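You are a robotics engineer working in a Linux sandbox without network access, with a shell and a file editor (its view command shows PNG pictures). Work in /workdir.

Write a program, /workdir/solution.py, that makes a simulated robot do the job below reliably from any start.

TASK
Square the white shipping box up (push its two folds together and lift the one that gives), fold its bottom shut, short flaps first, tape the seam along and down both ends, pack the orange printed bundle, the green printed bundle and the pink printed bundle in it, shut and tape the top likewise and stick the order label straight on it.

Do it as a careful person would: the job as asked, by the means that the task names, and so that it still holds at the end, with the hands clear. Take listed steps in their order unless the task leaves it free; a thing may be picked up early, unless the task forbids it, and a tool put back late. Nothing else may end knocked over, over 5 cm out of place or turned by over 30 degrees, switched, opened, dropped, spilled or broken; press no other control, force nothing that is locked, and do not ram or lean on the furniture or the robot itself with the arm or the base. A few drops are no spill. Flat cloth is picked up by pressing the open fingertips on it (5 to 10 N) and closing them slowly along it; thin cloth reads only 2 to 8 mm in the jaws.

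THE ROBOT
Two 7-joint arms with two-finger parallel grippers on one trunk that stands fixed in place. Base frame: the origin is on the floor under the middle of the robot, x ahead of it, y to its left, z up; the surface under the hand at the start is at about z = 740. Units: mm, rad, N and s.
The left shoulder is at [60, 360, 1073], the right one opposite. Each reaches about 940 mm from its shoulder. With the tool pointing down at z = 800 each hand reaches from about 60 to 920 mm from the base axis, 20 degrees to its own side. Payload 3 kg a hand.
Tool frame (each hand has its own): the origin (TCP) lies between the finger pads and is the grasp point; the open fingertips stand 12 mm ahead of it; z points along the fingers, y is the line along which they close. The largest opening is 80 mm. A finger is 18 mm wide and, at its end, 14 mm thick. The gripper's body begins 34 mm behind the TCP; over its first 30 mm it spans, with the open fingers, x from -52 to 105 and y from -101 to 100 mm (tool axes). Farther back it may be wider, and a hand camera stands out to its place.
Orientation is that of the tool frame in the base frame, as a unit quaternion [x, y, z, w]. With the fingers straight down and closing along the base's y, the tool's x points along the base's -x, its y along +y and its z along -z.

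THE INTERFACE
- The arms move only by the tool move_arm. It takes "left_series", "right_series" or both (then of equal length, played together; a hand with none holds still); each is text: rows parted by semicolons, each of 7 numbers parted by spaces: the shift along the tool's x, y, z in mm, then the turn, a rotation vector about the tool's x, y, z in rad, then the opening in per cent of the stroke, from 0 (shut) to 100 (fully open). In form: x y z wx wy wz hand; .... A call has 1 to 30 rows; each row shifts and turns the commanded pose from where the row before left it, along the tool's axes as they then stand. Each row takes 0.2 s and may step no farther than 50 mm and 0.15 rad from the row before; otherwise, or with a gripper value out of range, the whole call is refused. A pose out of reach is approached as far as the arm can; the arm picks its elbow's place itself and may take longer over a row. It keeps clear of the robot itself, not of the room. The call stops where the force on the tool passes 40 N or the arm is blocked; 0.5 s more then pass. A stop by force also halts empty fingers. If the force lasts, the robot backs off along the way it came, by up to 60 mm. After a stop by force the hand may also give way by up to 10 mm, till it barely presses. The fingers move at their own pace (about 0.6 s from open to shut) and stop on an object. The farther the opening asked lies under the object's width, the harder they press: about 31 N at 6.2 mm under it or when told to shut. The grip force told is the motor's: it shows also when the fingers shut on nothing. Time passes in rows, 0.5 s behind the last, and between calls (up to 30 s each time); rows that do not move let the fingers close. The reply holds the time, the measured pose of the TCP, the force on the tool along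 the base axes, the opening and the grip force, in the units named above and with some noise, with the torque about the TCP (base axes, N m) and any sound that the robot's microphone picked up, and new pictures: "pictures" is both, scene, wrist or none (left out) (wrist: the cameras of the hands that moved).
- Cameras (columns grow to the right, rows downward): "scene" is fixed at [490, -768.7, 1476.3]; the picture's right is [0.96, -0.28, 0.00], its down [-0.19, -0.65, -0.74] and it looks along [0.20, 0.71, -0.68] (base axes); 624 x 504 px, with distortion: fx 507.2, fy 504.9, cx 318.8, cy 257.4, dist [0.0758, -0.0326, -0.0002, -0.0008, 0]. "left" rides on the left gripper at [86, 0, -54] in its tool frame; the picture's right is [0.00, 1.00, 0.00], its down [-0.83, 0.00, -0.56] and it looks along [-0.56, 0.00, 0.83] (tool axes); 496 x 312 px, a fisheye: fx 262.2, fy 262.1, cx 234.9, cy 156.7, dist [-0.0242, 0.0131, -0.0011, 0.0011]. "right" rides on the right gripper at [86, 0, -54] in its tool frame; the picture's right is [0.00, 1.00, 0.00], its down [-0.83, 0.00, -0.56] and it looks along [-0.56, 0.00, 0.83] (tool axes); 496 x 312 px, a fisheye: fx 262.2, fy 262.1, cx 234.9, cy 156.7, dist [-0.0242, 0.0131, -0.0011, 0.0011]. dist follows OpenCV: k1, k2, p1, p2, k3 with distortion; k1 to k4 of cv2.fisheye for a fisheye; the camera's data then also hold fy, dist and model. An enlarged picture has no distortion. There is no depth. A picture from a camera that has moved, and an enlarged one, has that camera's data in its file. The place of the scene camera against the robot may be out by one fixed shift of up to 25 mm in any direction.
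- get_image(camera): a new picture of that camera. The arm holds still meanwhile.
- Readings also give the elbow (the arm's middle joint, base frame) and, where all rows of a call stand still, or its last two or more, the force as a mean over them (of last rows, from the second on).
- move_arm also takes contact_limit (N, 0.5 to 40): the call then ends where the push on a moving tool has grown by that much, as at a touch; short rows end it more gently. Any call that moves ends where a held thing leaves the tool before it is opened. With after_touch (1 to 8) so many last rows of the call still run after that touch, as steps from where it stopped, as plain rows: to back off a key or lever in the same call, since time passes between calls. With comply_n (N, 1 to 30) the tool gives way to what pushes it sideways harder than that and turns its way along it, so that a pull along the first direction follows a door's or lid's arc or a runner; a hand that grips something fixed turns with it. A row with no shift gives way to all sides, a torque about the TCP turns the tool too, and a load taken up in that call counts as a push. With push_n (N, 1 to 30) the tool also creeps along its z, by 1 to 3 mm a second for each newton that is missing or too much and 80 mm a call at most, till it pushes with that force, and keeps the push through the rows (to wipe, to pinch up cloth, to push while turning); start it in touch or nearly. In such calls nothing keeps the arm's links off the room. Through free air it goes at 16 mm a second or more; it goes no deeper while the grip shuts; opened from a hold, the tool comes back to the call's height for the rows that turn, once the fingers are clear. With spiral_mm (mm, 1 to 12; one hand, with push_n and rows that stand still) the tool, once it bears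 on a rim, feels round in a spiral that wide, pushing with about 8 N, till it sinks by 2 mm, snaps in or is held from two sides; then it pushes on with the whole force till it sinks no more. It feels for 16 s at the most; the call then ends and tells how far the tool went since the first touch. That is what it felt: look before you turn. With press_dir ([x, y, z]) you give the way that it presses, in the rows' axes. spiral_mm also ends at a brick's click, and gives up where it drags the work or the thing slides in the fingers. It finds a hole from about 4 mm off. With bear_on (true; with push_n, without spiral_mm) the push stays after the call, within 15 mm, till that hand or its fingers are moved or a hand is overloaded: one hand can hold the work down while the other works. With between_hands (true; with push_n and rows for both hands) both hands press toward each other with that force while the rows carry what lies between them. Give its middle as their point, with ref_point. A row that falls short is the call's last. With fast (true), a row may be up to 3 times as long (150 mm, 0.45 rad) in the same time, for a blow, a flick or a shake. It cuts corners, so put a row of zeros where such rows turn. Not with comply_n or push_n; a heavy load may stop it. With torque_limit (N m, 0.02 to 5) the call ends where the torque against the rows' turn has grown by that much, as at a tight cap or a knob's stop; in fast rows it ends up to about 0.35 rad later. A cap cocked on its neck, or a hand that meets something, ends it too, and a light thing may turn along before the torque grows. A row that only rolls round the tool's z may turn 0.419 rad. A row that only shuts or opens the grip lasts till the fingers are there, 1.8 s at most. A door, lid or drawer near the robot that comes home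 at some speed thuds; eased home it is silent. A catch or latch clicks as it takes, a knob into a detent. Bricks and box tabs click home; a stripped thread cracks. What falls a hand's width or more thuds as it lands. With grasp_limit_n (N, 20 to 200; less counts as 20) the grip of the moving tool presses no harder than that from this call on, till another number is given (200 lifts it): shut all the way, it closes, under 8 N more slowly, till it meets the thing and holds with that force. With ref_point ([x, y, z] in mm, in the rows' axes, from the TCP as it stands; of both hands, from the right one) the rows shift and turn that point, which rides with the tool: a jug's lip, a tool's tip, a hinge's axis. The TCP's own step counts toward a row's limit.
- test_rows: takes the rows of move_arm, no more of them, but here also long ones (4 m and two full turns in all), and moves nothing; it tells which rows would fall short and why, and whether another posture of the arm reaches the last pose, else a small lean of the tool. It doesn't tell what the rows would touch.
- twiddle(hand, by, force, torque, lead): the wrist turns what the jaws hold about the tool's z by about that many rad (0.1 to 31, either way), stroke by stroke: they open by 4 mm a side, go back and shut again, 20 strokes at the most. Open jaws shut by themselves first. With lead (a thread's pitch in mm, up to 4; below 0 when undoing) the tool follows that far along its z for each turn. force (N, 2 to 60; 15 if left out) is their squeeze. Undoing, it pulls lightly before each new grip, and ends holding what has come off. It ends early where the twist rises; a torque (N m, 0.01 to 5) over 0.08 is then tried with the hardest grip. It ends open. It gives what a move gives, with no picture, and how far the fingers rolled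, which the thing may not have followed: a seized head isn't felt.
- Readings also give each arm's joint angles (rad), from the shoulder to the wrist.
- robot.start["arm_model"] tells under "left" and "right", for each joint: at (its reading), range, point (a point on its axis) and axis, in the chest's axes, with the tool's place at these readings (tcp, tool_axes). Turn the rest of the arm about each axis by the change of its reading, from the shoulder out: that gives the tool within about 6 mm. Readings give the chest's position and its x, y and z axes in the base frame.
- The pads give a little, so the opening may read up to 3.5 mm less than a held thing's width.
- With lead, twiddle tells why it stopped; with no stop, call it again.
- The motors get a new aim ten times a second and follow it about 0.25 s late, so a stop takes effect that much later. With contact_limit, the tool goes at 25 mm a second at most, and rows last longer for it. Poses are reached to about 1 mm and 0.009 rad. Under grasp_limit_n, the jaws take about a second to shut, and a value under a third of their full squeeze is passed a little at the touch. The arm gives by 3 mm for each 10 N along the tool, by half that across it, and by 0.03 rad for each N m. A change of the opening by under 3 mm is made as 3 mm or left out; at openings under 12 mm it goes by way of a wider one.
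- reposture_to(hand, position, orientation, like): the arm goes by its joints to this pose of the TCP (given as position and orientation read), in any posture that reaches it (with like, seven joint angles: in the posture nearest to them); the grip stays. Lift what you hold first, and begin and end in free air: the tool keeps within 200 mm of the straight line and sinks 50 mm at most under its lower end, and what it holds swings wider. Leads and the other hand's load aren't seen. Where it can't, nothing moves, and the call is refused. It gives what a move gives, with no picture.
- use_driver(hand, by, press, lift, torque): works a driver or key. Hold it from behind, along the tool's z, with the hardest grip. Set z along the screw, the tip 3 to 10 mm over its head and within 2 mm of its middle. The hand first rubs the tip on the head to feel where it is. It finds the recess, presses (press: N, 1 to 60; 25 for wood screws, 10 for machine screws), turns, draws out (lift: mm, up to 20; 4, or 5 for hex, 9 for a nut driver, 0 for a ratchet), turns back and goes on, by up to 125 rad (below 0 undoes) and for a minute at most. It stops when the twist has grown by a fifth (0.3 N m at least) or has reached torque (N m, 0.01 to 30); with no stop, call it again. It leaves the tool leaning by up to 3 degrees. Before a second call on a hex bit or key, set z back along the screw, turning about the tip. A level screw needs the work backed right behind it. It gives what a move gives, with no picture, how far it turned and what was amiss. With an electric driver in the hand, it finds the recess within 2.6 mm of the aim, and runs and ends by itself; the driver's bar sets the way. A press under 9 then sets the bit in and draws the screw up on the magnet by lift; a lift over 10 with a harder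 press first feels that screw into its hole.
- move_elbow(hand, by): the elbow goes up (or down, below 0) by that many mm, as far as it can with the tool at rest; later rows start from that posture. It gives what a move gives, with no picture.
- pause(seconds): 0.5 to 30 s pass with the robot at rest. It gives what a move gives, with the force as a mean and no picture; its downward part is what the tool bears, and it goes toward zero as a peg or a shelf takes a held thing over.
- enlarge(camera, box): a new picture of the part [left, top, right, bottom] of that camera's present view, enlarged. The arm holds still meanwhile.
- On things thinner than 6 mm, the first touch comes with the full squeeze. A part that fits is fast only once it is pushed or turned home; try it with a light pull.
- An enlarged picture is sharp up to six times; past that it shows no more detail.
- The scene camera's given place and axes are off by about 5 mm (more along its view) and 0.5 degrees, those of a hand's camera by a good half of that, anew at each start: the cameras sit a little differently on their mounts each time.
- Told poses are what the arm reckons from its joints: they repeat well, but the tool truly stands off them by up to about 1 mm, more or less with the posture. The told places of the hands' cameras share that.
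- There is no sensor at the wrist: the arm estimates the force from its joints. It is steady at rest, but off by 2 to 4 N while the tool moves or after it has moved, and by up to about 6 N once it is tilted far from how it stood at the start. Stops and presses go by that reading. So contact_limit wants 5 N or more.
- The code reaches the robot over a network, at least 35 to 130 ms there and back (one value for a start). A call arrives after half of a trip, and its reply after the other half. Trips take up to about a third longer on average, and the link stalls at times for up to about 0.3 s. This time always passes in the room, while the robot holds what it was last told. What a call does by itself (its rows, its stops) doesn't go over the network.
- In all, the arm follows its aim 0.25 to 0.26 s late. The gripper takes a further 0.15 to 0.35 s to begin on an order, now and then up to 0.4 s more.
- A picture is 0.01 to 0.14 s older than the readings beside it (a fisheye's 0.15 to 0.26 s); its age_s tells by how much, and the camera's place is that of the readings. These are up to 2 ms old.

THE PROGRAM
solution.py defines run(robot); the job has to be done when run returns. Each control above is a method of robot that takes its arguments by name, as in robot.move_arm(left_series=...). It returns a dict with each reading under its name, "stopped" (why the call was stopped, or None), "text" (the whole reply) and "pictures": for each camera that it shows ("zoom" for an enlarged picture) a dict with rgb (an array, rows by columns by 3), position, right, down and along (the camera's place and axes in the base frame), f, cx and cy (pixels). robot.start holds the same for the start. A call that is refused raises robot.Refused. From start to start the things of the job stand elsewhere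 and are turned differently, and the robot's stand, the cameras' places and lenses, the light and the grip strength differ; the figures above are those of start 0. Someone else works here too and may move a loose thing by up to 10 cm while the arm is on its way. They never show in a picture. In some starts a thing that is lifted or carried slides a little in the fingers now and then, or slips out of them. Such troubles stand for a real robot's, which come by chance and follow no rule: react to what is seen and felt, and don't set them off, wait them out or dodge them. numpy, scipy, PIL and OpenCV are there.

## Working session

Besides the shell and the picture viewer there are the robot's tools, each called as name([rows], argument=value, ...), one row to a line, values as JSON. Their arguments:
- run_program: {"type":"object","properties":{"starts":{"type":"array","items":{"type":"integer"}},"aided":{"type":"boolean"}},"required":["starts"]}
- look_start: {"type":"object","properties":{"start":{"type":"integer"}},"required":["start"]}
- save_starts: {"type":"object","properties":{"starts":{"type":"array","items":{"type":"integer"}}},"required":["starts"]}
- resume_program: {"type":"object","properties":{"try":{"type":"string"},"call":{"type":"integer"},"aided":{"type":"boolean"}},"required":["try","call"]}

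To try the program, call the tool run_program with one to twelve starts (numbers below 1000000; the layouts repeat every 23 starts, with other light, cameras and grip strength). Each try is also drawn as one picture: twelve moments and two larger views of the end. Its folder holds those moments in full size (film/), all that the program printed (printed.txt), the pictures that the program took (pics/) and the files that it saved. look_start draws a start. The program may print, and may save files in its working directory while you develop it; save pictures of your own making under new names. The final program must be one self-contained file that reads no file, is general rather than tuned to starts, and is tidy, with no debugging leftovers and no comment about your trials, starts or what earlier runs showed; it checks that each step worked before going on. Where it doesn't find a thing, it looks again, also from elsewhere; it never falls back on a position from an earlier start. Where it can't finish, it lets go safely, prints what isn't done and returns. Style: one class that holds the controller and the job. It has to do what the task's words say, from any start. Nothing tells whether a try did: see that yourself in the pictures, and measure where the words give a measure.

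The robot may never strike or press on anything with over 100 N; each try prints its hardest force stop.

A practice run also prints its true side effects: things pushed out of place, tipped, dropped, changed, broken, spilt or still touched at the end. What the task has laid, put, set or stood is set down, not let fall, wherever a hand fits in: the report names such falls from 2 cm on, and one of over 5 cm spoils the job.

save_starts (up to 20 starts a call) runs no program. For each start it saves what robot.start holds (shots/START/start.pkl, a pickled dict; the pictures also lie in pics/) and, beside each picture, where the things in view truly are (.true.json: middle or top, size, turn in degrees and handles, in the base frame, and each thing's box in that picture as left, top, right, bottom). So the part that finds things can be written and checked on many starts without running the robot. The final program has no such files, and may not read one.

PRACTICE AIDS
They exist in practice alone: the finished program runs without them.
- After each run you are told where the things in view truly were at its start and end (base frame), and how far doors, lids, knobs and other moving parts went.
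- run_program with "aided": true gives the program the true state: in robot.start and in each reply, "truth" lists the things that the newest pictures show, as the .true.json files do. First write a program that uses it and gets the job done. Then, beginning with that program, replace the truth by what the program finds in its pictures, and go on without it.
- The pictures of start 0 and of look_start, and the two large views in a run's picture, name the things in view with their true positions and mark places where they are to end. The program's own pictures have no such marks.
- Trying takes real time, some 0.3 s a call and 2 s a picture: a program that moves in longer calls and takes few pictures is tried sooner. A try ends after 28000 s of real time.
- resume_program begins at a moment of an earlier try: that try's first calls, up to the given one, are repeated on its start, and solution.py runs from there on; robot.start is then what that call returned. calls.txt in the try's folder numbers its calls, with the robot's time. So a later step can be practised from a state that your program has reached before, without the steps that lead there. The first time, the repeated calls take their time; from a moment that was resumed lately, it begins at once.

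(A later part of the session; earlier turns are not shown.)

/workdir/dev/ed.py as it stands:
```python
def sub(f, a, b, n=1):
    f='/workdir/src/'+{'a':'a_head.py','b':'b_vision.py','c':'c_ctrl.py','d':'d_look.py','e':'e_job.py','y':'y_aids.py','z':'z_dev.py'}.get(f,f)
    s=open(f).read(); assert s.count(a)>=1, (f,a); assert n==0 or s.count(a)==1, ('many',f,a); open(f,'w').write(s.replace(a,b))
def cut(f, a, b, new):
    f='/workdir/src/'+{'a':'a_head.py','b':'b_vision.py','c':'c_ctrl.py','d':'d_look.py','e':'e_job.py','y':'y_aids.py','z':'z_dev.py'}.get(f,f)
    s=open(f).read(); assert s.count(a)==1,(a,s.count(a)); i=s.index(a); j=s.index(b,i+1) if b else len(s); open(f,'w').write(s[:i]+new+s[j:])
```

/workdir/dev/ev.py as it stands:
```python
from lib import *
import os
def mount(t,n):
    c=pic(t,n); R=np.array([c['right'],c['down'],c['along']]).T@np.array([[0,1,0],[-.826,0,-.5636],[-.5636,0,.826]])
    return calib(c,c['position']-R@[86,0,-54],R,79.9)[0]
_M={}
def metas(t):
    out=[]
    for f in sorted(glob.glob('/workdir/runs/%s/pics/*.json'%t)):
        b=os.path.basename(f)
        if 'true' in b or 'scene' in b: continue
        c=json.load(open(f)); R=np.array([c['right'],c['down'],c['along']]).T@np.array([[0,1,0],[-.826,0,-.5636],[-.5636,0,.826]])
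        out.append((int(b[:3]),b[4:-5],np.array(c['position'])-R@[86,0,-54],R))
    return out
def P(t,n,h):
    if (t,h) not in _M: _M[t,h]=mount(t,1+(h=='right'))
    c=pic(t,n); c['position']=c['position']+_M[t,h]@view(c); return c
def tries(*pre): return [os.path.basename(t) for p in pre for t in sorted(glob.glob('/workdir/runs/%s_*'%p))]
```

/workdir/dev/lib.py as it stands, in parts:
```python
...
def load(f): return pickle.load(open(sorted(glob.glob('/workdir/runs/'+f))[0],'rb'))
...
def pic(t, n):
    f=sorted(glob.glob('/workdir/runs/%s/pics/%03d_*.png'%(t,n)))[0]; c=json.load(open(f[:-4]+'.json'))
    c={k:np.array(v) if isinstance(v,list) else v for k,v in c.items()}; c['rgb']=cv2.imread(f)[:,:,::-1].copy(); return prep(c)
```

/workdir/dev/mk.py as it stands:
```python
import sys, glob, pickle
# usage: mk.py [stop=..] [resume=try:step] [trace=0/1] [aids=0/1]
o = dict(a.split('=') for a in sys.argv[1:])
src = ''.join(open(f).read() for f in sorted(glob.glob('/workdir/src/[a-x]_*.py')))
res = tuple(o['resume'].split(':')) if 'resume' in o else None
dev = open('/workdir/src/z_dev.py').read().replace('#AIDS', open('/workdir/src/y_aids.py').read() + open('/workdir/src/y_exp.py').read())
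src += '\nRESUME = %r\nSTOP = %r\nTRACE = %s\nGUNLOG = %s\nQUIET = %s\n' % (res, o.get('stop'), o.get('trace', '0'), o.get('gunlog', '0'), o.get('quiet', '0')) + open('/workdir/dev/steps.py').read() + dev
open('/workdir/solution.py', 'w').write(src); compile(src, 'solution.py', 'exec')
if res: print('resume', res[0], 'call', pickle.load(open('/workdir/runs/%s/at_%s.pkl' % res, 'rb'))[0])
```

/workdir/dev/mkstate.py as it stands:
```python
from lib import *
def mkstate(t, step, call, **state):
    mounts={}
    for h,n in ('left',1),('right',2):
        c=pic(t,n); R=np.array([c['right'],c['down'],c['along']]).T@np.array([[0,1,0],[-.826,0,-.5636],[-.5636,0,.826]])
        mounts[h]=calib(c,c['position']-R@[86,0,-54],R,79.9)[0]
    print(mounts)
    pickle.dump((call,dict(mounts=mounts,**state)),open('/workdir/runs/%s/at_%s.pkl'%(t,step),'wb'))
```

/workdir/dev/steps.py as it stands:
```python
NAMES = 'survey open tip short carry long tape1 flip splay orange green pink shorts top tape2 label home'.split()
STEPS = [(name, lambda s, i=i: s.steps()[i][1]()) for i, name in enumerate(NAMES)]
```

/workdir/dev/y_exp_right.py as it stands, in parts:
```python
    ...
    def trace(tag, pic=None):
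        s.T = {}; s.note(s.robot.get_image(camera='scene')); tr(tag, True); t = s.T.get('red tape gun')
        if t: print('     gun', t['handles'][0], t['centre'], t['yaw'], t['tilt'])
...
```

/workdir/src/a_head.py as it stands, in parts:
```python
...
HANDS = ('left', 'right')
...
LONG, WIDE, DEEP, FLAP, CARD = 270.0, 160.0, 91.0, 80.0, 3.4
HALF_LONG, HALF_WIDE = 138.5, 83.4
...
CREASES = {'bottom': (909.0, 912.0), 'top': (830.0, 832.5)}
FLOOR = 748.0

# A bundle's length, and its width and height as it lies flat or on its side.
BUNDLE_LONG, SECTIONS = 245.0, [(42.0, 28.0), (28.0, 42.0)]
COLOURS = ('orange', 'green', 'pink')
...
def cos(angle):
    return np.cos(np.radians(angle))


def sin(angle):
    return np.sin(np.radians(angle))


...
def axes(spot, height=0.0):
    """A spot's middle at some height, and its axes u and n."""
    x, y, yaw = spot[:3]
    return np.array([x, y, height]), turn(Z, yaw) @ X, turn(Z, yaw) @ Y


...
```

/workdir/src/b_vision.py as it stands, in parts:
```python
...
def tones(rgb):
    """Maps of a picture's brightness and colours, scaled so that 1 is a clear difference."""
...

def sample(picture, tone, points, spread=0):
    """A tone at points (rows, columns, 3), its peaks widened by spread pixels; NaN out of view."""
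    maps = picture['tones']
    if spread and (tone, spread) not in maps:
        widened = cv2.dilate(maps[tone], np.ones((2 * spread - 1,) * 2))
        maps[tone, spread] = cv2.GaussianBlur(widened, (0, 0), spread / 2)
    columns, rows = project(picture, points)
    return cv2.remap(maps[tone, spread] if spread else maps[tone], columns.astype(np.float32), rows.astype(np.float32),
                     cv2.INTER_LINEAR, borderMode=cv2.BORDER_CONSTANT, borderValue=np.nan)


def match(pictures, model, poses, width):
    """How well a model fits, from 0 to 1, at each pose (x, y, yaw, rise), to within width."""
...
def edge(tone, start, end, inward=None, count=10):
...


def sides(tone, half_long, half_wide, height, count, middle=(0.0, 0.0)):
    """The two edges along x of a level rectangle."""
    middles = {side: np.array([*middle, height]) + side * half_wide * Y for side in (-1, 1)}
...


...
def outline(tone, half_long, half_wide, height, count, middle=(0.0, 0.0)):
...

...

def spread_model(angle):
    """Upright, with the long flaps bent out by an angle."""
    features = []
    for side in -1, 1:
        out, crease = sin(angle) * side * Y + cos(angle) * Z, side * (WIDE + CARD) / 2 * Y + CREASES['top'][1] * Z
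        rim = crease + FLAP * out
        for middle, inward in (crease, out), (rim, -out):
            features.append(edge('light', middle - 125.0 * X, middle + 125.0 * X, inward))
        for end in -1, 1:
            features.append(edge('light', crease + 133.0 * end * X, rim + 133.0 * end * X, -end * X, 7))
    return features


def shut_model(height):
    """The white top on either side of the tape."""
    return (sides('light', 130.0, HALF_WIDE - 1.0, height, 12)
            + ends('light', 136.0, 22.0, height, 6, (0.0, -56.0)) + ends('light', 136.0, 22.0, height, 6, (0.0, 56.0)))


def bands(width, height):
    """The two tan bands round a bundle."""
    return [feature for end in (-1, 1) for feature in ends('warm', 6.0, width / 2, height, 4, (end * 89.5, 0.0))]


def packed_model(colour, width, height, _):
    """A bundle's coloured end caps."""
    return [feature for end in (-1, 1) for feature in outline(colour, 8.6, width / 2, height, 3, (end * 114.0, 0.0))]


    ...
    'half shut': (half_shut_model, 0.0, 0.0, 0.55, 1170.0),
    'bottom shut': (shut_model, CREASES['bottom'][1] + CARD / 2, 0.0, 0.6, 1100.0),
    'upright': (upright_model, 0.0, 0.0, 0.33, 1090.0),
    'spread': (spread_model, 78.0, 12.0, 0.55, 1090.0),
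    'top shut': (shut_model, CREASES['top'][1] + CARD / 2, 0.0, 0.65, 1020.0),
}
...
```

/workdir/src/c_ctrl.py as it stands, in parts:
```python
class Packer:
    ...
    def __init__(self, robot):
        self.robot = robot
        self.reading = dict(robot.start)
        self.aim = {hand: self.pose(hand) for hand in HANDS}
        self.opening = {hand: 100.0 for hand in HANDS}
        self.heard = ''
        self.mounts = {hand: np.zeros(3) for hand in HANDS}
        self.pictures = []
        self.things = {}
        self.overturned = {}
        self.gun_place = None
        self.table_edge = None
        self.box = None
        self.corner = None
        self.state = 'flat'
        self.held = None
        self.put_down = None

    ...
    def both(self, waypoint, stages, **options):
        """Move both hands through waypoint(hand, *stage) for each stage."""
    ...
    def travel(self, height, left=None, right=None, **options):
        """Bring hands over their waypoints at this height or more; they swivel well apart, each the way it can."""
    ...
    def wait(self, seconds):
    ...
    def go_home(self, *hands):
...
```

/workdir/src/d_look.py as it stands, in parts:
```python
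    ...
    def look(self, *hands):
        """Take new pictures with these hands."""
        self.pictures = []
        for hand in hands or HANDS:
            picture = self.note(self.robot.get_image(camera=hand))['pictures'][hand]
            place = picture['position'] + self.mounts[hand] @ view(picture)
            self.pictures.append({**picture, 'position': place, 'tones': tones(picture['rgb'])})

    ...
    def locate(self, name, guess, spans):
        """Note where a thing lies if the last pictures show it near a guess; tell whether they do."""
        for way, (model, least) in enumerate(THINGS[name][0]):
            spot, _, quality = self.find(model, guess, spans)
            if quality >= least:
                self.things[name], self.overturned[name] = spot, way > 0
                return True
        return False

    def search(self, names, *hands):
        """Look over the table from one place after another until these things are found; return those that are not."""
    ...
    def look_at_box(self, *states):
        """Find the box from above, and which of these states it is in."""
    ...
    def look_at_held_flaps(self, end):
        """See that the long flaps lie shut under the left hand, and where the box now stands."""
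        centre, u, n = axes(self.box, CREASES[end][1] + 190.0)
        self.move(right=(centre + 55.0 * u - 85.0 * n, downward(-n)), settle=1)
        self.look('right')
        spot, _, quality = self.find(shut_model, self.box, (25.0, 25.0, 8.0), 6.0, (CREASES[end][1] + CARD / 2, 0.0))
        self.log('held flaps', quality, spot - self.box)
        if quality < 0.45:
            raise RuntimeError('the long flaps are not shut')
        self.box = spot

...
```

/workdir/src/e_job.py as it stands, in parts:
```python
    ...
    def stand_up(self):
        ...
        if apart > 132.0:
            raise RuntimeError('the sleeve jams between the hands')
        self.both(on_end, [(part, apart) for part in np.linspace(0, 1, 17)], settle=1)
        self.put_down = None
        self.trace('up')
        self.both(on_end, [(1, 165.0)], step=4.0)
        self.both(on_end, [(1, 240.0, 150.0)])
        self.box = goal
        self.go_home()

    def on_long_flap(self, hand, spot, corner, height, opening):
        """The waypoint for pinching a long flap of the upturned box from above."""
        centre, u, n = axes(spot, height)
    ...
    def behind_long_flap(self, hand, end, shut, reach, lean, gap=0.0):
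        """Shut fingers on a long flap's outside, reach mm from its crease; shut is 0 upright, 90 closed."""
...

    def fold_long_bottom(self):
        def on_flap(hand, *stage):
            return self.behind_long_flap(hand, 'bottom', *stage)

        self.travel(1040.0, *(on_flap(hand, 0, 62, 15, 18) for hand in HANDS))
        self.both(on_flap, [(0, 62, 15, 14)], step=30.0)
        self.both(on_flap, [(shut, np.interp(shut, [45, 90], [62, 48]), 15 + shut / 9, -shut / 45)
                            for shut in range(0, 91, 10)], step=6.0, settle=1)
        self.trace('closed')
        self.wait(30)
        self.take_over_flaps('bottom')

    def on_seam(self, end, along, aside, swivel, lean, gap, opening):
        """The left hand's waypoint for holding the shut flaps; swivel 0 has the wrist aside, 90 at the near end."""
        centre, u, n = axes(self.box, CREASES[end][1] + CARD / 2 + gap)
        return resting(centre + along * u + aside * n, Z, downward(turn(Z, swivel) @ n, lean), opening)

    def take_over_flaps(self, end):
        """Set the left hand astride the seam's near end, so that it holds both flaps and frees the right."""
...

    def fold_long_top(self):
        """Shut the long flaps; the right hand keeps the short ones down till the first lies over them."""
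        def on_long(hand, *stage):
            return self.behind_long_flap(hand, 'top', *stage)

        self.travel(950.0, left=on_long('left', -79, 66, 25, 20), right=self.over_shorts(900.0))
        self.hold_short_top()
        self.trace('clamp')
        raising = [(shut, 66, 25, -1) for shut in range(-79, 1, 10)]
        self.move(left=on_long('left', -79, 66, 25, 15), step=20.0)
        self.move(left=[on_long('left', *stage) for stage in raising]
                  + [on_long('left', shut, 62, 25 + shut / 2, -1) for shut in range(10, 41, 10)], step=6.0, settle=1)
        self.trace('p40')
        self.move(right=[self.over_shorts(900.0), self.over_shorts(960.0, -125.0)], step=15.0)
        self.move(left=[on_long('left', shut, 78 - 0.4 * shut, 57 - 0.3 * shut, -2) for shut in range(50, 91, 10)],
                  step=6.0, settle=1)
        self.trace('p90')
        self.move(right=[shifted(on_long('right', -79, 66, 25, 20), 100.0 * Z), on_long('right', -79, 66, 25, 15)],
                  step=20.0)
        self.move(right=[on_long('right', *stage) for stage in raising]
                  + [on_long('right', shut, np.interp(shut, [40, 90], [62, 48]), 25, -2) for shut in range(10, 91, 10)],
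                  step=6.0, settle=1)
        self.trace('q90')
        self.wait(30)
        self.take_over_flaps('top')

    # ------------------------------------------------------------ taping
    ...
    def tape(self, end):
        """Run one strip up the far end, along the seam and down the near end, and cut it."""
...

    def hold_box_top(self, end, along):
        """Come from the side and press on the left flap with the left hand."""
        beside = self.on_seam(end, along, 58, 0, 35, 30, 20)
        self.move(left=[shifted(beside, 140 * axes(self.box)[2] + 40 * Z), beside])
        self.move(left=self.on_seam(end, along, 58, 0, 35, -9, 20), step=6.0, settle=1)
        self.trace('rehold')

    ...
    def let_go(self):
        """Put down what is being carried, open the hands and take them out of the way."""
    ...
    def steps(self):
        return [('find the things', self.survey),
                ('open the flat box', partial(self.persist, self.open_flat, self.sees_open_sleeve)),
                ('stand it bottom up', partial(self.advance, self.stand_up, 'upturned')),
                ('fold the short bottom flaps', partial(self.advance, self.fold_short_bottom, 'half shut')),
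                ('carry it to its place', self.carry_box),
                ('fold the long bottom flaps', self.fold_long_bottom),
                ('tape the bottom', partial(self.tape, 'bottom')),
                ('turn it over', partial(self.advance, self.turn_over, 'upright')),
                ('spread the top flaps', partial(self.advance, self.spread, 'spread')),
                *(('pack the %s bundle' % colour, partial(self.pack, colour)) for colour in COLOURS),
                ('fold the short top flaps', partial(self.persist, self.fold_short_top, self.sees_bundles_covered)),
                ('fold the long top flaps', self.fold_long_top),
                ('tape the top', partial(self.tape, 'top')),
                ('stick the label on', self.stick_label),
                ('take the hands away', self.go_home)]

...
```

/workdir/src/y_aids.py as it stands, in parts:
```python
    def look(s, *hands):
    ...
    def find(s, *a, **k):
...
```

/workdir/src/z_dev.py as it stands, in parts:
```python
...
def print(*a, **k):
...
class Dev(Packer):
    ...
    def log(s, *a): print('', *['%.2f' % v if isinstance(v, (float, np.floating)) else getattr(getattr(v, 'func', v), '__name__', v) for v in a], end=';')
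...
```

```bash
cd /workdir/dev && cat > tmp_a.py <<'E'
from ev import *
D=pickle.load(open('held.pkl','rb'))
def new(height):
    corners=[np.array([end*137.0,-HALF_WIDE+1,height]) for end in (-1,1)]
    return (sides('light',130.0,HALF_WIDE-1.0,height,12)
        +[edge('light',[136.0,-78.0,height],[136.0,78.0,height],-X,16), edge('light',[-136.0,-78.0,height],[-136.0,-34.0,height],X,6)]
        +[edge('light',c-10*Z,c-80*Z,-np.sign(c[0])*X,7) for c in corners])
for t,n,end,g in D:
    c=P(t,n,'right'); h=CREASES[end][1]+CARD/2; row=[]
    _,u,nn=axes(g)
    for m in shut_model,new:
        s,q=fit([c],m,[*g,0,h],[25,25,8,0,0],6.)
        d=s[:2]-g[:2]
        ds=np.r_[-40:-8:1.,9:41:1.]
        poses=np.array([[*(s[:2]+k*u[:2]),s[2],0,h] for k in ds],np.float32)
        row.append('%5.1f %5.1f %5.1f q%.2f 2nd %.2f'%(d@u[:2],d@nn[:2],s[2]-g[2],q,match([c],m(h),poses,2.4).max()))
    print(t[:3],t[-2:],end[0],' | '.join(row))
E
python3 tmp_a.py
```

```text
100 00 b   0.6  -2.9   1.6 q0.71 2nd 0.50 |   0.7  -1.9   1.1 q0.82 2nd 0.34
100 00 t   3.2   3.2   1.8 q0.79 2nd 0.51 |   3.1   3.9   1.8 q0.88 2nd 0.32
100 01 b  -0.2  -2.7   0.2 q0.75 2nd 0.47 |  -0.7  -2.0   0.0 q0.84 2nd 0.31
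100 01 t   0.5  -1.1   1.2 q0.76 2nd 0.45 |   1.2  -0.5   0.7 q0.87 2nd 0.33
100 05 b   1.4  -2.3   0.8 q0.73 2nd 0.44 |   0.8  -1.7   0.9 q0.87 2nd 0.30
100 05 t   3.3  -4.8   0.8 q0.69 2nd 0.38 |   2.4  -4.3   0.7 q0.85 2nd 0.28
100 06 b   2.6  -2.4   0.5 q0.72 2nd 0.48 |   2.5  -1.6   0.3 q0.83 2nd 0.32
100 07 b   2.8  -1.9   0.5 q0.75 2nd 0.46 |   2.1  -1.0   0.7 q0.85 2nd 0.31
100 07 t   3.6  -0.6   1.0 q0.78 2nd 0.46 |   3.9  -0.1   0.9 q0.88 2nd 0.33
100 08 b   0.3  -2.3   1.0 q0.61 2nd 0.44 |   0.5  -1.7   0.7 q0.71 2nd 0.25
100 10 b   1.6  -1.1   0.5 q0.71 2nd 0.54 |   1.6  -0.0   0.7 q0.81 2nd 0.38
100 10 t   3.8   0.4   1.4 q0.76 2nd 0.46 |   3.2   1.0   1.5 q0.89 2nd 0.34
100 20 b   0.2  -2.3   1.0 q0.70 2nd 0.49 |  -0.5  -1.3   1.1 q0.81 2nd 0.31
100 20 t   2.3   1.6   0.8 q0.73 2nd 0.49 |   2.0   1.8   0.7 q0.80 2nd 0.34
100 21 b  -0.6  -0.5   1.0 q0.62 2nd 0.53 |   0.3   0.1   0.3 q0.73 2nd 0.33
100 21 t   2.0   2.4   1.0 q0.78 2nd 0.48 |   2.0   2.9   0.7 q0.89 2nd 0.35
100 22 b   0.2  -2.3   1.0 q0.73 2nd 0.47 |  -0.0  -1.2   0.8 q0.84 2nd 0.32
108 53 b   2.9  -1.8   0.7 q0.73 2nd 0.52 |   2.2  -1.2   1.0 q0.84 2nd 0.31
108 53 t   3.1   0.0   1.2 q0.74 2nd 0.47 |   3.3   0.5   0.8 q0.84 2nd 0.34
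108 54 b   1.0  -2.9   0.3 q0.72 2nd 0.51 |   1.5  -2.3   0.1 q0.81 2nd 0.34
108 55 b   2.6  -1.4   0.2 q0.74 2nd 0.49 |   1.8  -1.2   0.0 q0.87 2nd 0.31
108 56 b   2.7  -2.1   0.0 q0.72 2nd 0.47 |   2.2  -1.1   0.3 q0.84 2nd 0.32
108 57 b  -0.3  -1.9   0.5 q0.76 2nd 0.53 |  -0.8  -1.4   0.5 q0.87 2nd 0.31
108 57 t   2.0   1.5   1.4 q0.77 2nd 0.48 |   2.2   2.0   1.1 q0.88 2nd 0.36
108 58 b   1.4  -1.1   0.1 q0.74 2nd 0.57 |   0.6  -0.6   0.5 q0.85 2nd 0.33
108 59 b   1.4  -2.3   0.3 q0.74 2nd 0.45 |   1.2  -1.6   0.2 q0.83 2nd 0.31
108 59 t   2.9   0.7   1.0 q0.78 2nd 0.47 |   2.4   1.1   1.0 q0.87 2nd 0.33
108 60 b   0.8  -2.9   0.5 q0.71 2nd 0.45 |   0.2  -2.3   1.2 q0.80 2nd 0.34
108 61 b   2.8  -1.9   0.5 q0.75 2nd 0.47 |   2.7  -1.3   0.3 q0.82 2nd 0.33
108 62 b   1.4  -3.2   0.7 q0.63 2nd 0.45 |   1.8  -2.3   0.1 q0.72 2nd 0.24
108 62 t   5.6  -3.0   0.1 q0.64 2nd 0.39 |   4.3  -2.3   0.3 q0.76 2nd 0.26
114 63 b  -0.2  -0.4   1.2 q0.61 2nd 0.42 |  -1.1   0.1   0.4 q0.61 2nd 0.35
114 64 b   1.5  -2.4   1.2 q0.74 2nd 0.45 |   1.6  -1.6   1.2 q0.83 2nd 0.31
114 64 t   4.0   0.5   0.6 q0.75 2nd 0.49 |   4.1   1.0   0.3 q0.82 2nd 0.36
114 65 b   2.3  -2.8   0.5 q0.66 2nd 0.45 |   1.8  -2.1   0.5 q0.74 2nd 0.30
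114 65 t   3.0   2.1   1.2 q0.75 2nd 0.49 |   2.7   2.6   1.1 q0.83 2nd 0.34
114 67 b   1.6  -2.7   0.5 q0.51 2nd 0.50 |   1.1  -2.0   0.5 q0.68 2nd 0.31
114 67 t   2.4   1.5   0.8 q0.74 2nd 0.45 |   2.1   2.5   0.9 q0.82 2nd 0.32
114 68 b   1.2  -0.0   0.1 q0.73 2nd 0.47 |   0.9   0.7   0.3 q0.84 2nd 0.30
114 68 t   4.5   3.1   0.7 q0.73 2nd 0.47 |   4.6   3.9   0.2 q0.85 2nd 0.34
114 69 b   1.7   0.8   0.0 q0.70 2nd 0.51 |   1.0   1.3   0.2 q0.79 2nd 0.33
114 69 t   1.0   2.5   0.5 q0.76 2nd 0.51 |   0.6   3.2   0.5 q0.87 2nd 0.35
114 70 b  -0.2  -4.0   1.0 q0.51 2nd 0.34 |  -0.0  -2.8   1.0 q0.65 2nd 0.28
114 70 t   0.7   4.2   1.0 q0.74 2nd 0.41 |   1.1   5.1   0.7 q0.85 2nd 0.30
114 71 b   0.5  -0.2   0.9 q0.74 2nd 0.43 |   0.6   0.6   0.9 q0.85 2nd 0.32
114 71 t   1.5   0.3   1.0 q0.77 2nd 0.46 |   1.3   1.1   0.8 q0.88 2nd 0.34
114 72 b  26.5  -2.2   0.7 q0.56 2nd 0.53 |   0.0  -2.3   0.0 q0.70 2nd 0.33
```

```bash
cd /workdir/dev && cat > tmp_a.py <<'E'
from ev import *
def cast(rgb):
    px=rgb.reshape(-1,3).astype(float); px=px[px.max(1)<250]; L=px.sum(1)
    r,g,b=np.log(np.median(px[L>=np.percentile(L,88)],0)+8); return np.array([r-g,g-b])
E=[]
for t in tries('100','108','114'):
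    ms=metas(t); row=[]
    for h in HANDS:
        ns=[n for n,hh,p,R in ms if hh==h]
        cs=np.array([cast(pic(t,n)['rgb']) for n in ns[:2]+ns[2:14:2]])
        ref=np.median(cs[2:],0); E.append([*ref,*(cs[0]-ref),*(cs[1]-ref)])
E=np.array(E); print('mean',E.mean(0),'sd',E.std(0),'min',E.min(0),'max',E.max(0),sep='\n')
# bundle fits in close looks
t='114_start63'
for n,g in (293,(839,389,-16)),(315,(839,389,-16)),(320,(789,464,-92)):
    c=P(t,n,'left'); m=partial(bundle_model,'pink')
    s,q=fit([c],m,[*g,0,0],[136,136,90,0,0]); print(n,s,q,[fit([c],m,[*(s[:3]+e*228*axes(s)[1]),0,0],[16,16,8,0,0]) for e in (-1,1)])
E
python3 tmp_a.py
```

```text
mean
[ 0.07  0.1  -0.   -0.01 -0.01 -0.01]
sd
[0.04 0.04 0.04 0.02 0.01 0.01]
min
[ 0.    0.02 -0.07 -0.07 -0.05 -0.05]
max
[0.28 0.23 0.21 0.12 0.01 0.01]
293 [840.   389.   -16.23   0.     0.  ] 0.9989981333414714 [(array([621.48, 452.51, -16.11,   0.  ,   0.  ]), np.float64(0.39993441899617516)), (array([1059.32,  325.89,  -15.89,    0.  ,    0.  ]), np.float64(0.4408665339152018))]
315 [783.   462.4  -85.21   0.     0.  ] 0.41088342666625977 [(array([ 776.95,  679.  , -104.61,    0.  ,    0.  ]), np.float64(0.06401652097702026)), (array([788.45, 234.6 , -91.79,   0.  ,   0.  ]), np.float64(0.9964272181193033))]
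320 [773.4  461.   -81.22   0.     0.  ] 0.40869201024373375 [(array([749.  , 686.33, -76.68,   0.  ,   0.  ]), np.float64(0.057398577531178795)), (array([787.6 , 233.67, -91.77,   0.  ,   0.  ]), np.float64(0.9936728159586589))]
```

```bash
cd /workdir/dev && cat > tmp_e.py <<'E'
from ed import *
sub('b','''def sample(picture''','''def white_balance(rgb):
    """The gains that give the brightest things in view, which are of white card, its slightly warm colour."""
    pixels = rgb[rgb.max(2) < 250].astype(float)
    brightness = pixels.sum(1)
    gains = CARD_COLOUR / (np.median(pixels[brightness >= np.percentile(brightness, 88)], 0) + 8.0)
    return gains / gains[1]


def sample(picture''')
sub('a',"FLOOR = 748.0\n","FLOOR = 748.0\nCARD_COLOUR = np.array([1.06, 1.0, 0.91])\n")
sub('a',"BUNDLE_LONG, SECTIONS = 245.0,","BUNDLE_LONG, CAPS_APART, SECTIONS = 245.0, 228.0,")
sub('a',"# A bundle's length, and its width","# A bundle's length, the distance between its end caps, and its width")
sub('b',"""    return [feature for end in (-1, 1) for feature in outline(colour, 8.6, width / 2, height, 3, (end * 114.0, 0.0))]
""","""    caps = [outline(colour, 8.6, width / 2, height, 3, (end * CAPS_APART / 2, 0.0)) for end in (-1, 1)]
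    return caps[0] + caps[1]
""")
sub('b','''def bands(width''','''def held_shut_model(height):
    """The shut top and the right wall's ends, but not the corner that the left hand hides."""
    far, near = (np.array([end * 136.0, 0.0, height]) for end in (1, -1))
    corners = {end: np.array([end * 137.0, 1.0 - HALF_WIDE, height]) for end in (-1, 1)}
    return (sides('light', 130.0, HALF_WIDE - 1.0, height, 12)
            + [edge('light', far - 78.0 * Y, far + 78.0 * Y, -X, 16),
               edge('light', near - 78.0 * Y, near - 34.0 * Y, X, 6)]
            + [edge('light', corner - 10.0 * Z, corner - 80.0 * Z, -end * X, 7) for end, corner in corners.items()])


def bands(width''')
sub('c',"""        self.pictures = []
        self.things""","""        self.gains = {hand: np.ones(3) for hand in HANDS}
        self.pictures = []
        self.things""")
sub('d',"tones(picture['rgb'])})","tones(picture['rgb'] * self.gains[hand])})")
sub('d',"""        self.go_home()
        missing""","""        self.go_home()
        self.look()
        self.gains = {hand: white_balance(picture['rgb']) for hand, picture in zip(HANDS, self.pictures)}
        missing""")
sub('d',"""            spot, _, quality = self.find(model, guess, spans)
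            if quality >= least:
""","""            spot, _, quality = self.find(model, guess, spans)
            if name in COLOURS and quality < 0.8:
                # One end of a bundle can be taken for the other.
                spot, _, quality = max((self.find(model, spot + end * CAPS_APART * axes(spot)[1], (32.0, 32.0, 16.0))
                                        for end in (-1, 0, 1)), key=lambda found: found[2])
            if quality >= least:
""")
sub('d',"""        spot, _, quality = self.find(shut_model, self.box, (25.0, 25.0, 8.0), 6.0, (CREASES[end][1] + CARD / 2, 0.0))
""","""        height = CREASES[end][1] + CARD / 2
        spot, _, quality = self.find(held_shut_model, self.box, (25.0, 25.0, 8.0), 6.0, (height, 0.0))
""")
E
python3 tmp_e.py; cd ..; cat src/z_dev.py src/y_aids.py; python3 - <<'E'
import cv2
im=cv2.imread('/workdir/runs/114_start72/film.png'); cv2.imwrite('/workdir/pics/m.png',cv2.resize(cv2.imread('/workdir/runs/114_start72/film/11_379s.png'),None,fx=1.5,fy=1.5))
E
```

```text
import pickle, os, inspect
VERBOSE = 0
import builtins, io
def print(*a, **k):
    b = io.StringIO(); builtins.print(*a, **k, file=b); t = b.getvalue(); open('detail.txt', 'a').write(t)
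    if not QUIET or any(w in t for w in ('!!', 'FAILED', 'RETRY', 'NOT CUT', 'MOVED', '== end')): builtins.print(t.strip()[:260] if QUIET else t, end='\n' if QUIET else '')
np.set_printoptions(precision=1, suppress=True, linewidth=200)
class Proxy:
    def __init__(s, robot, n): s.r, s.n, s.Refused, s.start = robot, n, robot.Refused, robot.start
    def __getattr__(s, name):
        f = getattr(s.r, name)
        def g(**k):
            s.n += 1
            return f(**k)
        return g
def brief(truth):
    o = []
    for t in truth:
        n = t['name']
        if n == 'white shipping box': o.insert(0, 'BOX%s y%.0f t%.0f' % ([int(v) for v in t['centre']], t['yaw'], t['tilt']))
        elif 'now' in t: o.append(''.join(w[0] for w in n.split()[3:]).replace('bw', 'Bw') + '=%.0f' % t['now'])
    return ' '.join(sorted(o))
class Dev(Packer):
    k = 0; T = {}; margin = {}
    def note(s, reply):
        r = super().note(reply)
        if 'truth' in reply: s.T = {**s.T, **{t['name']: t for t in reply['truth']}}; s.seen = reply['truth']
        lo, hi = np.array([-2.86,-1.73,-2.86,0.1,-2.86,-0.58,-3.65]), np.array([2.86,1.73,2.86,3.04,2.86,3.12,2.08])
        for h in HANDS:
            if h + '_joint angles' in reply:
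                q = np.array(reply[h + '_joint angles']); m = np.minimum(q - lo, hi - q)
                if m.min() < s.margin.get(h, (9,))[0]: s.margin[h] = (round(float(m.min()), 2), 'j%d' % (m.argmin() + 1), s.robot.n)
        if reply.get('stopped') and 'changed' not in reply['stopped'] or 'out of reach' in reply['text']: print('  !! call', s.robot.n, reply.get('stopped'), [t[:200] for t in reply['text'].split('\n') if 'out of reach' in t])
        with open('log.txt', 'a') as f: f.write('%d t%.0f %s %s | %s\n' % (s.robot.n, s.reading['time'], [x.function for x in inspect.stack()[1:6] if x.function not in ('move', 'both', 'note')][0], ' | '.join(' '.join(('%s f%s w%.0f j%s' % (s.pose(h)[0].round().astype(int), s.force(h), s.width(h), np.array(s.reading[h + '_joint angles']))).split()) for h in HANDS), reply.get('heard') or ''))
        if 'thud' in str(reply.get('heard')): print('  !! thud at', s.robot.n)
        return r
    def move(s, *a, **k):
        ok = super().move(*a, **k)
        for h in HANDS:
            d = s.pose(h)[0] - s.aim[h][0]; e = np.degrees(Rotation.from_matrix(s.pose(h)[1].T @ s.aim[h][1]).magnitude())
            if np.linalg.norm(d) > 4 + 0.8 * np.linalg.norm(s.force(h)) or e > 4: print('  ?? call', s.robot.n, h, d, '%.1f deg' % e, s.force(h), repr(s.reading['text'][:VERBOSE]))
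        if GUNLOG and s.held is not None and s.width('right') > 15 and s.width('right') < 30:
            s.T = {}; s.note(s.robot.get_image(camera='scene')); s.gun_in_hand(True)
        return ok
    def log(s, *a): print('', *['%.2f' % v if isinstance(v, (float, np.floating)) else getattr(getattr(v, 'func', v), '__name__', v) for v in a], end=';')
    def show(s, tag):
        o = [tag, '#%d' % s.robot.n, 't=%.0f' % s.reading['time']]
        for h in HANDS: o.append('%s%s f%s w%.0f' % (h[0].upper(), np.round(s.pose(h)[0]).astype(int), s.force(h), s.width(h)) + ' j%.1f,%.1f,%.1f' % tuple(s.reading[h + '_joint angles'][4:]))
        print(' '.join(' '.join(o).split()), s.heard[-30:])
    def trace(s, tag, pic=None):
        if TRACE or pic: s.show(tag)
        if TRACE > 1 if pic is None else pic:
            rep = s.note(s.robot.get_image(camera='scene')); s.k += 1
            cv2.imwrite('s%02d_%s.png' % (s.k, tag), rep['pictures']['scene']['rgb'][:, :, ::-1])
            if 'truth' in rep: print('     ', brief(rep['truth']))
#AIDS
def run(robot):
    first, n = 0, 0
    if RESUME:
        n, d = pickle.load(open('/workdir/runs/%s/at_%s.pkl' % RESUME, 'rb')); first = [a for a, *_ in STEPS].index(RESUME[1])
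    p = Dev(Proxy(robot, n))
    if RESUME:
        p.__dict__.update(d); p.reading.update(robot.start)
        for h in HANDS:
            if np.linalg.norm(p.pose(h)[0] - p.aim[h][0]) > 3 + 0.45 * np.linalg.norm(p.force(h)): print('resync', h); p.aim[h] = p.pose(h)
    for name, fn in STEPS[first:]:
        pickle.dump((p.robot.n, {k: v for k, v in p.__dict__.items() if k not in ('robot', 'pictures', 'put_down')}), open('at_%s.pkl' % name, 'wb'))
        print('==', name, p.robot.n, *['%s%s' % (h[0], m) for h, m in p.margin.items() if m[0] < 0.1]); p.margin = {}
        if name == STOP: return
        try: fn(p)
        except (RuntimeError, robot.Refused) as e:
            import traceback
            print('FAILED', e, [(f.name, f.lineno) for f in traceback.extract_tb(e.__traceback__)][1:]); p.trace('failed', True); print([p.reading[h + '_joint angles'] for h in HANDS]); return
    print('== end', p.robot.n, p.margin)
    def look(s, *hands):
        s.T = {}; super().look(*hands); s.k += 1; s.qs = []
        import sys; tag = sys._getframe(1).f_code.co_name.replace('look_at_', '')
        pickle.dump(dict(pictures={h: {k: v for k, v in p.items() if k != 'tones'} for h, p in zip(hands or HANDS, s.pictures)}, truth=s.T, held=s.held, things=s.things,
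                         reading={k: v for k, v in s.reading.items() if k not in ('pictures', 'arm_model')}, box=s.box), open('v%02d_%s.pkl' % (s.k, tag), 'wb'))
    def find(s, *a, **k):
        r = super().find(*a, **k); s.qs.append('%.2f' % r[2]); return r
    def true_corner(s):
        for n, k in (('left wall', 1), ('right wall', 1), ('back wall', -1)):
            t = s.T.get('white shipping box ' + n)
            if t: return t['now'] if k > 0 else 180 - t['now']
    def err(s, name):
        t = s.T.get({'gun': 'red tape gun', 'label': 'order label'}.get(name, name + ' printed bundle'))
        if not t: return s.things[name].round()
        e = s.things[name] - [*(t['handles'][0] if name == 'gun' else t['centre'])[:2], t['yaw'] + 90 * (name == 'label')]; e[2] = (e[2] + 90) % 180 - 90
        return 'e%s' % e.round().astype(int)
    def search(s, names, *a):
        try: return super().search(names, *a)
        finally: print('   search v%d' % s.k, *s.qs, *[s.err(n) for n in names if n in s.things])
    def look_at(s, name, *a):
        g = s.things[name].copy()
        try: super().look_at(name, *a)
        finally: print('   %s v%d' % (name, s.k), *s.qs, s.err(name), 'MOVED %s' % (s.things[name] - g) if np.abs(s.things[name] - g)[:2].max() > 12 else '')
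    def look_at_box(s, *states):
        g = s.box.copy()
        try: super().look_at_box(*states)
        finally: print('   %s v%d' % (s.state, s.k), *s.qs, s.box, 'd%s' % (s.box - g).round().astype(int), 'c%.0f' % (s.corner or 0), s.true_corner() if s.state in ('sleeve', 'upturned', 'half shut') else '', brief(s.T.values()) if s.state in ('half shut', 'spread') and 0 else '')
    def log_gun(s):
        if s.held is not None: s.T = {}; s.note(s.robot.get_image(camera='scene')); s.gun_in_hand(True)
    last = np.zeros(6)
    def gun_in_hand(s, changes=False):
        t = s.T.get('red tape gun')
        if t:
            p, R = s.pose('right'); Q = s.held[1].T @ R.T; now = np.r_[Q @ (np.array(t['handles'][0]) - p) + GUN_GRIP, Q @ (np.array(t['centre']) - p) + GUN_GRIP - [93, 18, 0]]
            if not changes or np.abs(now - s.last).max() > 2.5: s.last = now; print('   gun in hand #%d t%.0f' % (s.robot.n, s.reading['time']), now.round().astype(int), 'g%.0f' % s.reading['right_gripper_force'], s.reading['right_ft_torque'], s.force('right'), p.astype(int))
    def look_at_held_bundle(s, hand, colour):
        h = s.held
        try: super().look_at_held_bundle(hand, colour)
        finally:
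            p, R = s.pose(hand); t = s.T.get(colour + ' printed bundle')
            if t: print(' true slip', h[1].T @ (R.T @ (np.array(t['centre']) - p) - h[0]), t['tilt'])
    def log_label(s):
        t = s.T.get('order label'); c, u, n = axes(s.box)
        if t: print('   label at', round((t['centre'] - c) @ u), round((t['centre'] - c) @ n), t['centre'][2], t['yaw'] + 90 - s.box[2], t['tilt'])
    def faces_in_box(s):
        s.qs = []; r = super().faces_in_box(); print('    faces', r, *s.qs); return r
    def log_box(s, colour):
        c, u, n = axes(s.box)
        print('    ', [(t['name'][0], round((t['centre'] - c) @ u), round((t['centre'] - c) @ n), t['centre'][2], round(t['yaw'] - s.box[2]), t['tilt']) for t in s.T.values() if 'bundle' in t['name'] and np.linalg.norm((t['centre'] - c)[:2]) < 150])
```

View /workdir/pics/m.png

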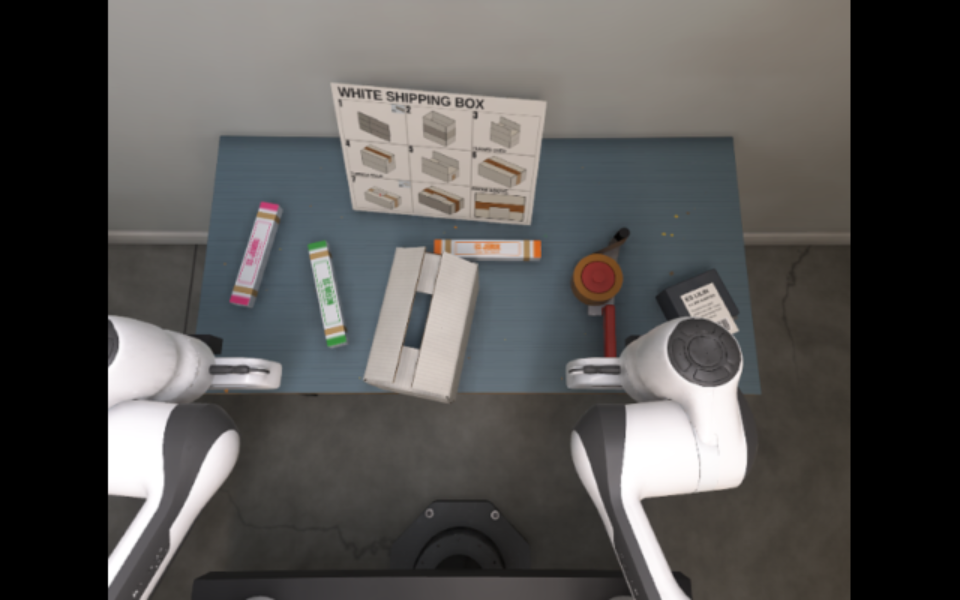

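```bash
cd /workdir/runs && python3 - <<'E'
import glob,re,os
for d in sorted(glob.glob('*_start*'),key=lambda s:int(s.split('_')[0])):
    f=d+'/detail.txt' if os.path.exists(d+'/detail.txt') else d+'/printed.txt'
    if not os.path.exists(f) or not os.path.exists(d+'/log.txt'): continue
    L={int(l.split()[0]):l for l in open(d+'/log.txt')}
    for m in re.finditer(r'!! call (\d+) ([^\[]*)',open(f).read()):
        if 'force' in m.group(2) or 'None' in m.group(2) or 'push' in m.group(2) or 'contact' in m.group(2): continue
        n=int(m.group(1)); 
        if n not in L: continue
        g=max([k for k in L if k<n and L[k].split()[2]=='grip'],default=None)
        if g is None: continue
        p=lambda k:re.findall(r'\[ ?(-?\d+) +(-?\d+) +(\d+)\] f\[[^\]]*\] w(\d+)',L[k])
        i=0 if 30<int(p(g)[0][3])<46 else 1
        print(d,n,m.group(2)[:18],L[n].split()[2],'dt',int(L[n].split()[1][1:])-int(L[g].split()[1][1:]),'from',*p(g)[i],'at',*p(n)[i])
E
```

```text
072_start3 256 stopped in row 18  fold_top dt 22 from 630 -177 1130 48 at 756 21 862 0
084_start5 302 stopped in row 8 ( fetch_gun dt 3 from 752 -378 770 22 at 748 -378 877 0
084_start4 105 stopped in row 23  fetch_gun dt 6 from 779 -240 770 22 at 776 -231 1076 0
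084_start4 248 stopped in row 9 ( travel dt 6 from 683 481 764 42 at 667 365 990 9
084_start8 97 stopped in row 14  fetch_gun dt 4 from 707 -303 770 22 at 703 -303 966 0
084_start2 192 stopped in row 1 ( rise dt 2 from 698 256 764 42 at 698 256 796 2
084_start2 256 stopped in row 4 ( pick_bundle dt 2 from 865 404 763 42 at 865 404 794 32
088_start8 257 stopped in row 1 ( rise dt 2 from 794 480 764 42 at 794 480 800 0
088_start0 303 stopped in row 15  fetch_gun dt 4 from 705 -326 770 22 at 700 -326 972 0
088_start3 198 stopped in row 10  rise dt 4 from 851 -157 763 43 at 852 -157 988 0
088_start4 142 stopped in row 13  lay_gun dt 105 from 780 -238 771 22 at 779 -237 799 0
088_start19 97 stopped in row 6 ( fetch_gun dt 2 from 774 -360 769 22 at 770 -360 846 0
091_start19 377 stopped in row 4 ( rise dt 3 from 830 443 764 42 at 831 442 857 22
094_start3 105 stopped in row 9 ( fetch_gun dt 3 from 713 -368 770 22 at 710 -367 887 0
094_start3 234 stopped in row 3 ( rise dt 2 from 850 -184 766 42 at 850 -184 846 0
094_start3 399 stopped in row 4 ( lay_gun dt 101 from 709 -367 769 22 at 707 -366 942 0
094_start10 291 stopped in row 9 ( rise dt 4 from 765 545 765 42 at 765 544 962 0
094_start1 184 stopped in row 6 ( travel dt 7 from 741 149 764 43 at 733 133 990 2
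094_start11 207 stopped in row 6 ( travel dt 6 from 685 341 764 42 at 669 256 991 32
094_start11 374 stopped in row 11  lay_gun dt 105 from 718 -311 769 22 at 714 -310 844 0
098_start35 312 stopped in row 8 ( fetch_gun dt 2 from 751 -361 770 22 at 747 -361 865 0
098_start28 208 stopped in row 6 ( travel dt 6 from 850 301 765 42 at 831 266 991 0
106_start48 210 stopped in row 9 ( travel dt 6 from 741 332 766 42 at 689 191 992 20
106_start45 207 stopped in row 4 ( pick_bundle dt 2 from 686 342 764 42 at 686 342 794 24
106_start45 230 stopped in row 10  rise dt 4 from 687 341 764 42 at 686 341 989 32
106_start50 191 stopped in row 4 ( pick_bundle dt 2 from 685 359 765 42 at 685 358 795 11
106_start50 260 stopped in row 7 ( rise dt 3 from 664 568 764 42 at 664 568 913 0
106_start50 338 stopped in row 23  fetch_gun dt 6 from 780 -229 770 22 at 777 -222 1076 0
```

```bash
cd /workdir/dev && cat > tmp_e.py <<'E'
from ed import *
cut('b','def spread_model','def shut_model','''def long_flaps_model(end, angle):
    """The long flaps at the top or the bottom, bent outward by an angle."""
    features = []
    for side in -1, 1:
        out, crease = sin(angle) * side * Y + cos(angle) * Z, side * (WIDE + CARD) / 2 * Y + CREASES[end][1] * Z
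        rim = crease + FLAP * out
        for middle, inward in (crease, out), (rim, -out):
            features.append(edge('light', middle - 125.0 * X, middle + 125.0 * X, inward))
        for along in -133.0, 133.0:
            features.append(edge('light', crease + along * X, rim + along * X, -along * X, 7))
    return features


''')
sub('b',"""    'spread': (spread_model, 78.0, 12.0, 0.55, 1090.0),
""","""    'spread': (partial(long_flaps_model, 'top'), 78.0, 12.0, 0.55, 1090.0),
    'top ajar': (partial(long_flaps_model, 'top'), -50.0, 20.0, 0.4, 1090.0),
""")
sub('b',"""    'bottom shut':""","""    'bottom ajar': (partial(long_flaps_model, 'bottom'), -50.0, 20.0, 0.4, 1170.0),
    'bottom shut':""")
cut('e','    def fold_long_bottom','    def on_seam','''    def fold_long(self, end):
        """Shut both long flaps at once."""
        def on_flap(hand, *stage):
            return self.behind_long_flap(hand, end, *stage)

        self.travel(1040.0, *(on_flap(hand, 0, 62, 15, 18) for hand in HANDS))
        self.both(on_flap, [(0, 62, 15, 14)], step=30.0)
        self.both(on_flap, [(shut, np.interp(shut, [45, 90], [62, 48]), 15 + shut / 9, -shut / 45)
                            for shut in range(0, 91, 10)], step=6.0, settle=1)
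        self.trace('closed')

''')
sub('e',"""        self.trace('q90')
        self.wait(30)
        self.take_over_flaps('top')
""","""        self.trace('q90')
""")
sub('e','def fold_long_top(self):\n        """Shut the long flaps;','def fold_spread(self):\n        """Shut the spread flaps;')
sub('e','''    def hold_box_top(self''','''    def seal(self, end):
        """Shut the long flaps and tape them; after a mishap, start again from how they have sprung back."""
        for _ in range(3):
            try:
                if self.state == 'spread':
                    self.fold_spread()
                else:
                    self.fold_long(end)
                self.wait(30)
                self.take_over_flaps(end)
                return self.tape(end)
            except RuntimeError as error:
                trouble = str(error)
                self.log('\\n  RETRY', end, error)
                self.let_go()
            self.look_at_box(*{self.state, end + ' ajar', end + ' shut'})
        raise RuntimeError(trouble)

    def hold_box_top(self''')
sub('e',"""                ('fold the long bottom flaps', self.fold_long_bottom),
                ('tape the bottom', partial(self.tape, 'bottom')),
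""","""                ('shut and tape the bottom', partial(self.seal, 'bottom')),
""")
sub('e',"""                ('fold the long top flaps', self.fold_long_top),
                ('tape the top', partial(self.tape, 'top')),
""","""                ('shut and tape the top', partial(self.seal, 'top')),
""")
E
python3 tmp_e.py; sed -i 's/carry long tape1 flip/carry tape1 flip/; s/shorts top tape2/shorts tape2/' steps.py; cat > ../src/y_exp.py <<'E'
def probe(s):
    real = s.tape_near_end
    def once(end):
        s.tape_near_end = real
        raise RuntimeError('probe')
    real_seam = s.tape_seam
    s.look_at_box('half shut', 'bottom ajar', 'bottom shut')
    s.tape_near_end = once
    s.seal('bottom')
    del s.tape_near_end
STEPS[NAMES.index('tape1')] = ('tape1', probe)
E
cat > tmp_a.py <<'E'
from mkstate import *
mkstate('114_start72','tape1',141,things=dict(gun=np.array([678.,-356,-1]),label=np.array([691.,-555,23]),orange=np.array([853.,-87,-90]),green=np.array([749.,271,15]),pink=np.array([842.,438,-11])),box=np.array([651,38.7,-11.6]),state='half shut',corner=0.,table_edge=540.,opening=dict(left=60.,right=70.))
E
python3 tmp_a.py; cd ..; python3 dev/mk.py resume=114_start72:tape1 stop=splay
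```

```text
{'left': array([ 1.09, -0.13, -4.44]), 'right': array([-0.35,  0.5 , -2.08])}
resume 114_start72 call 141
```

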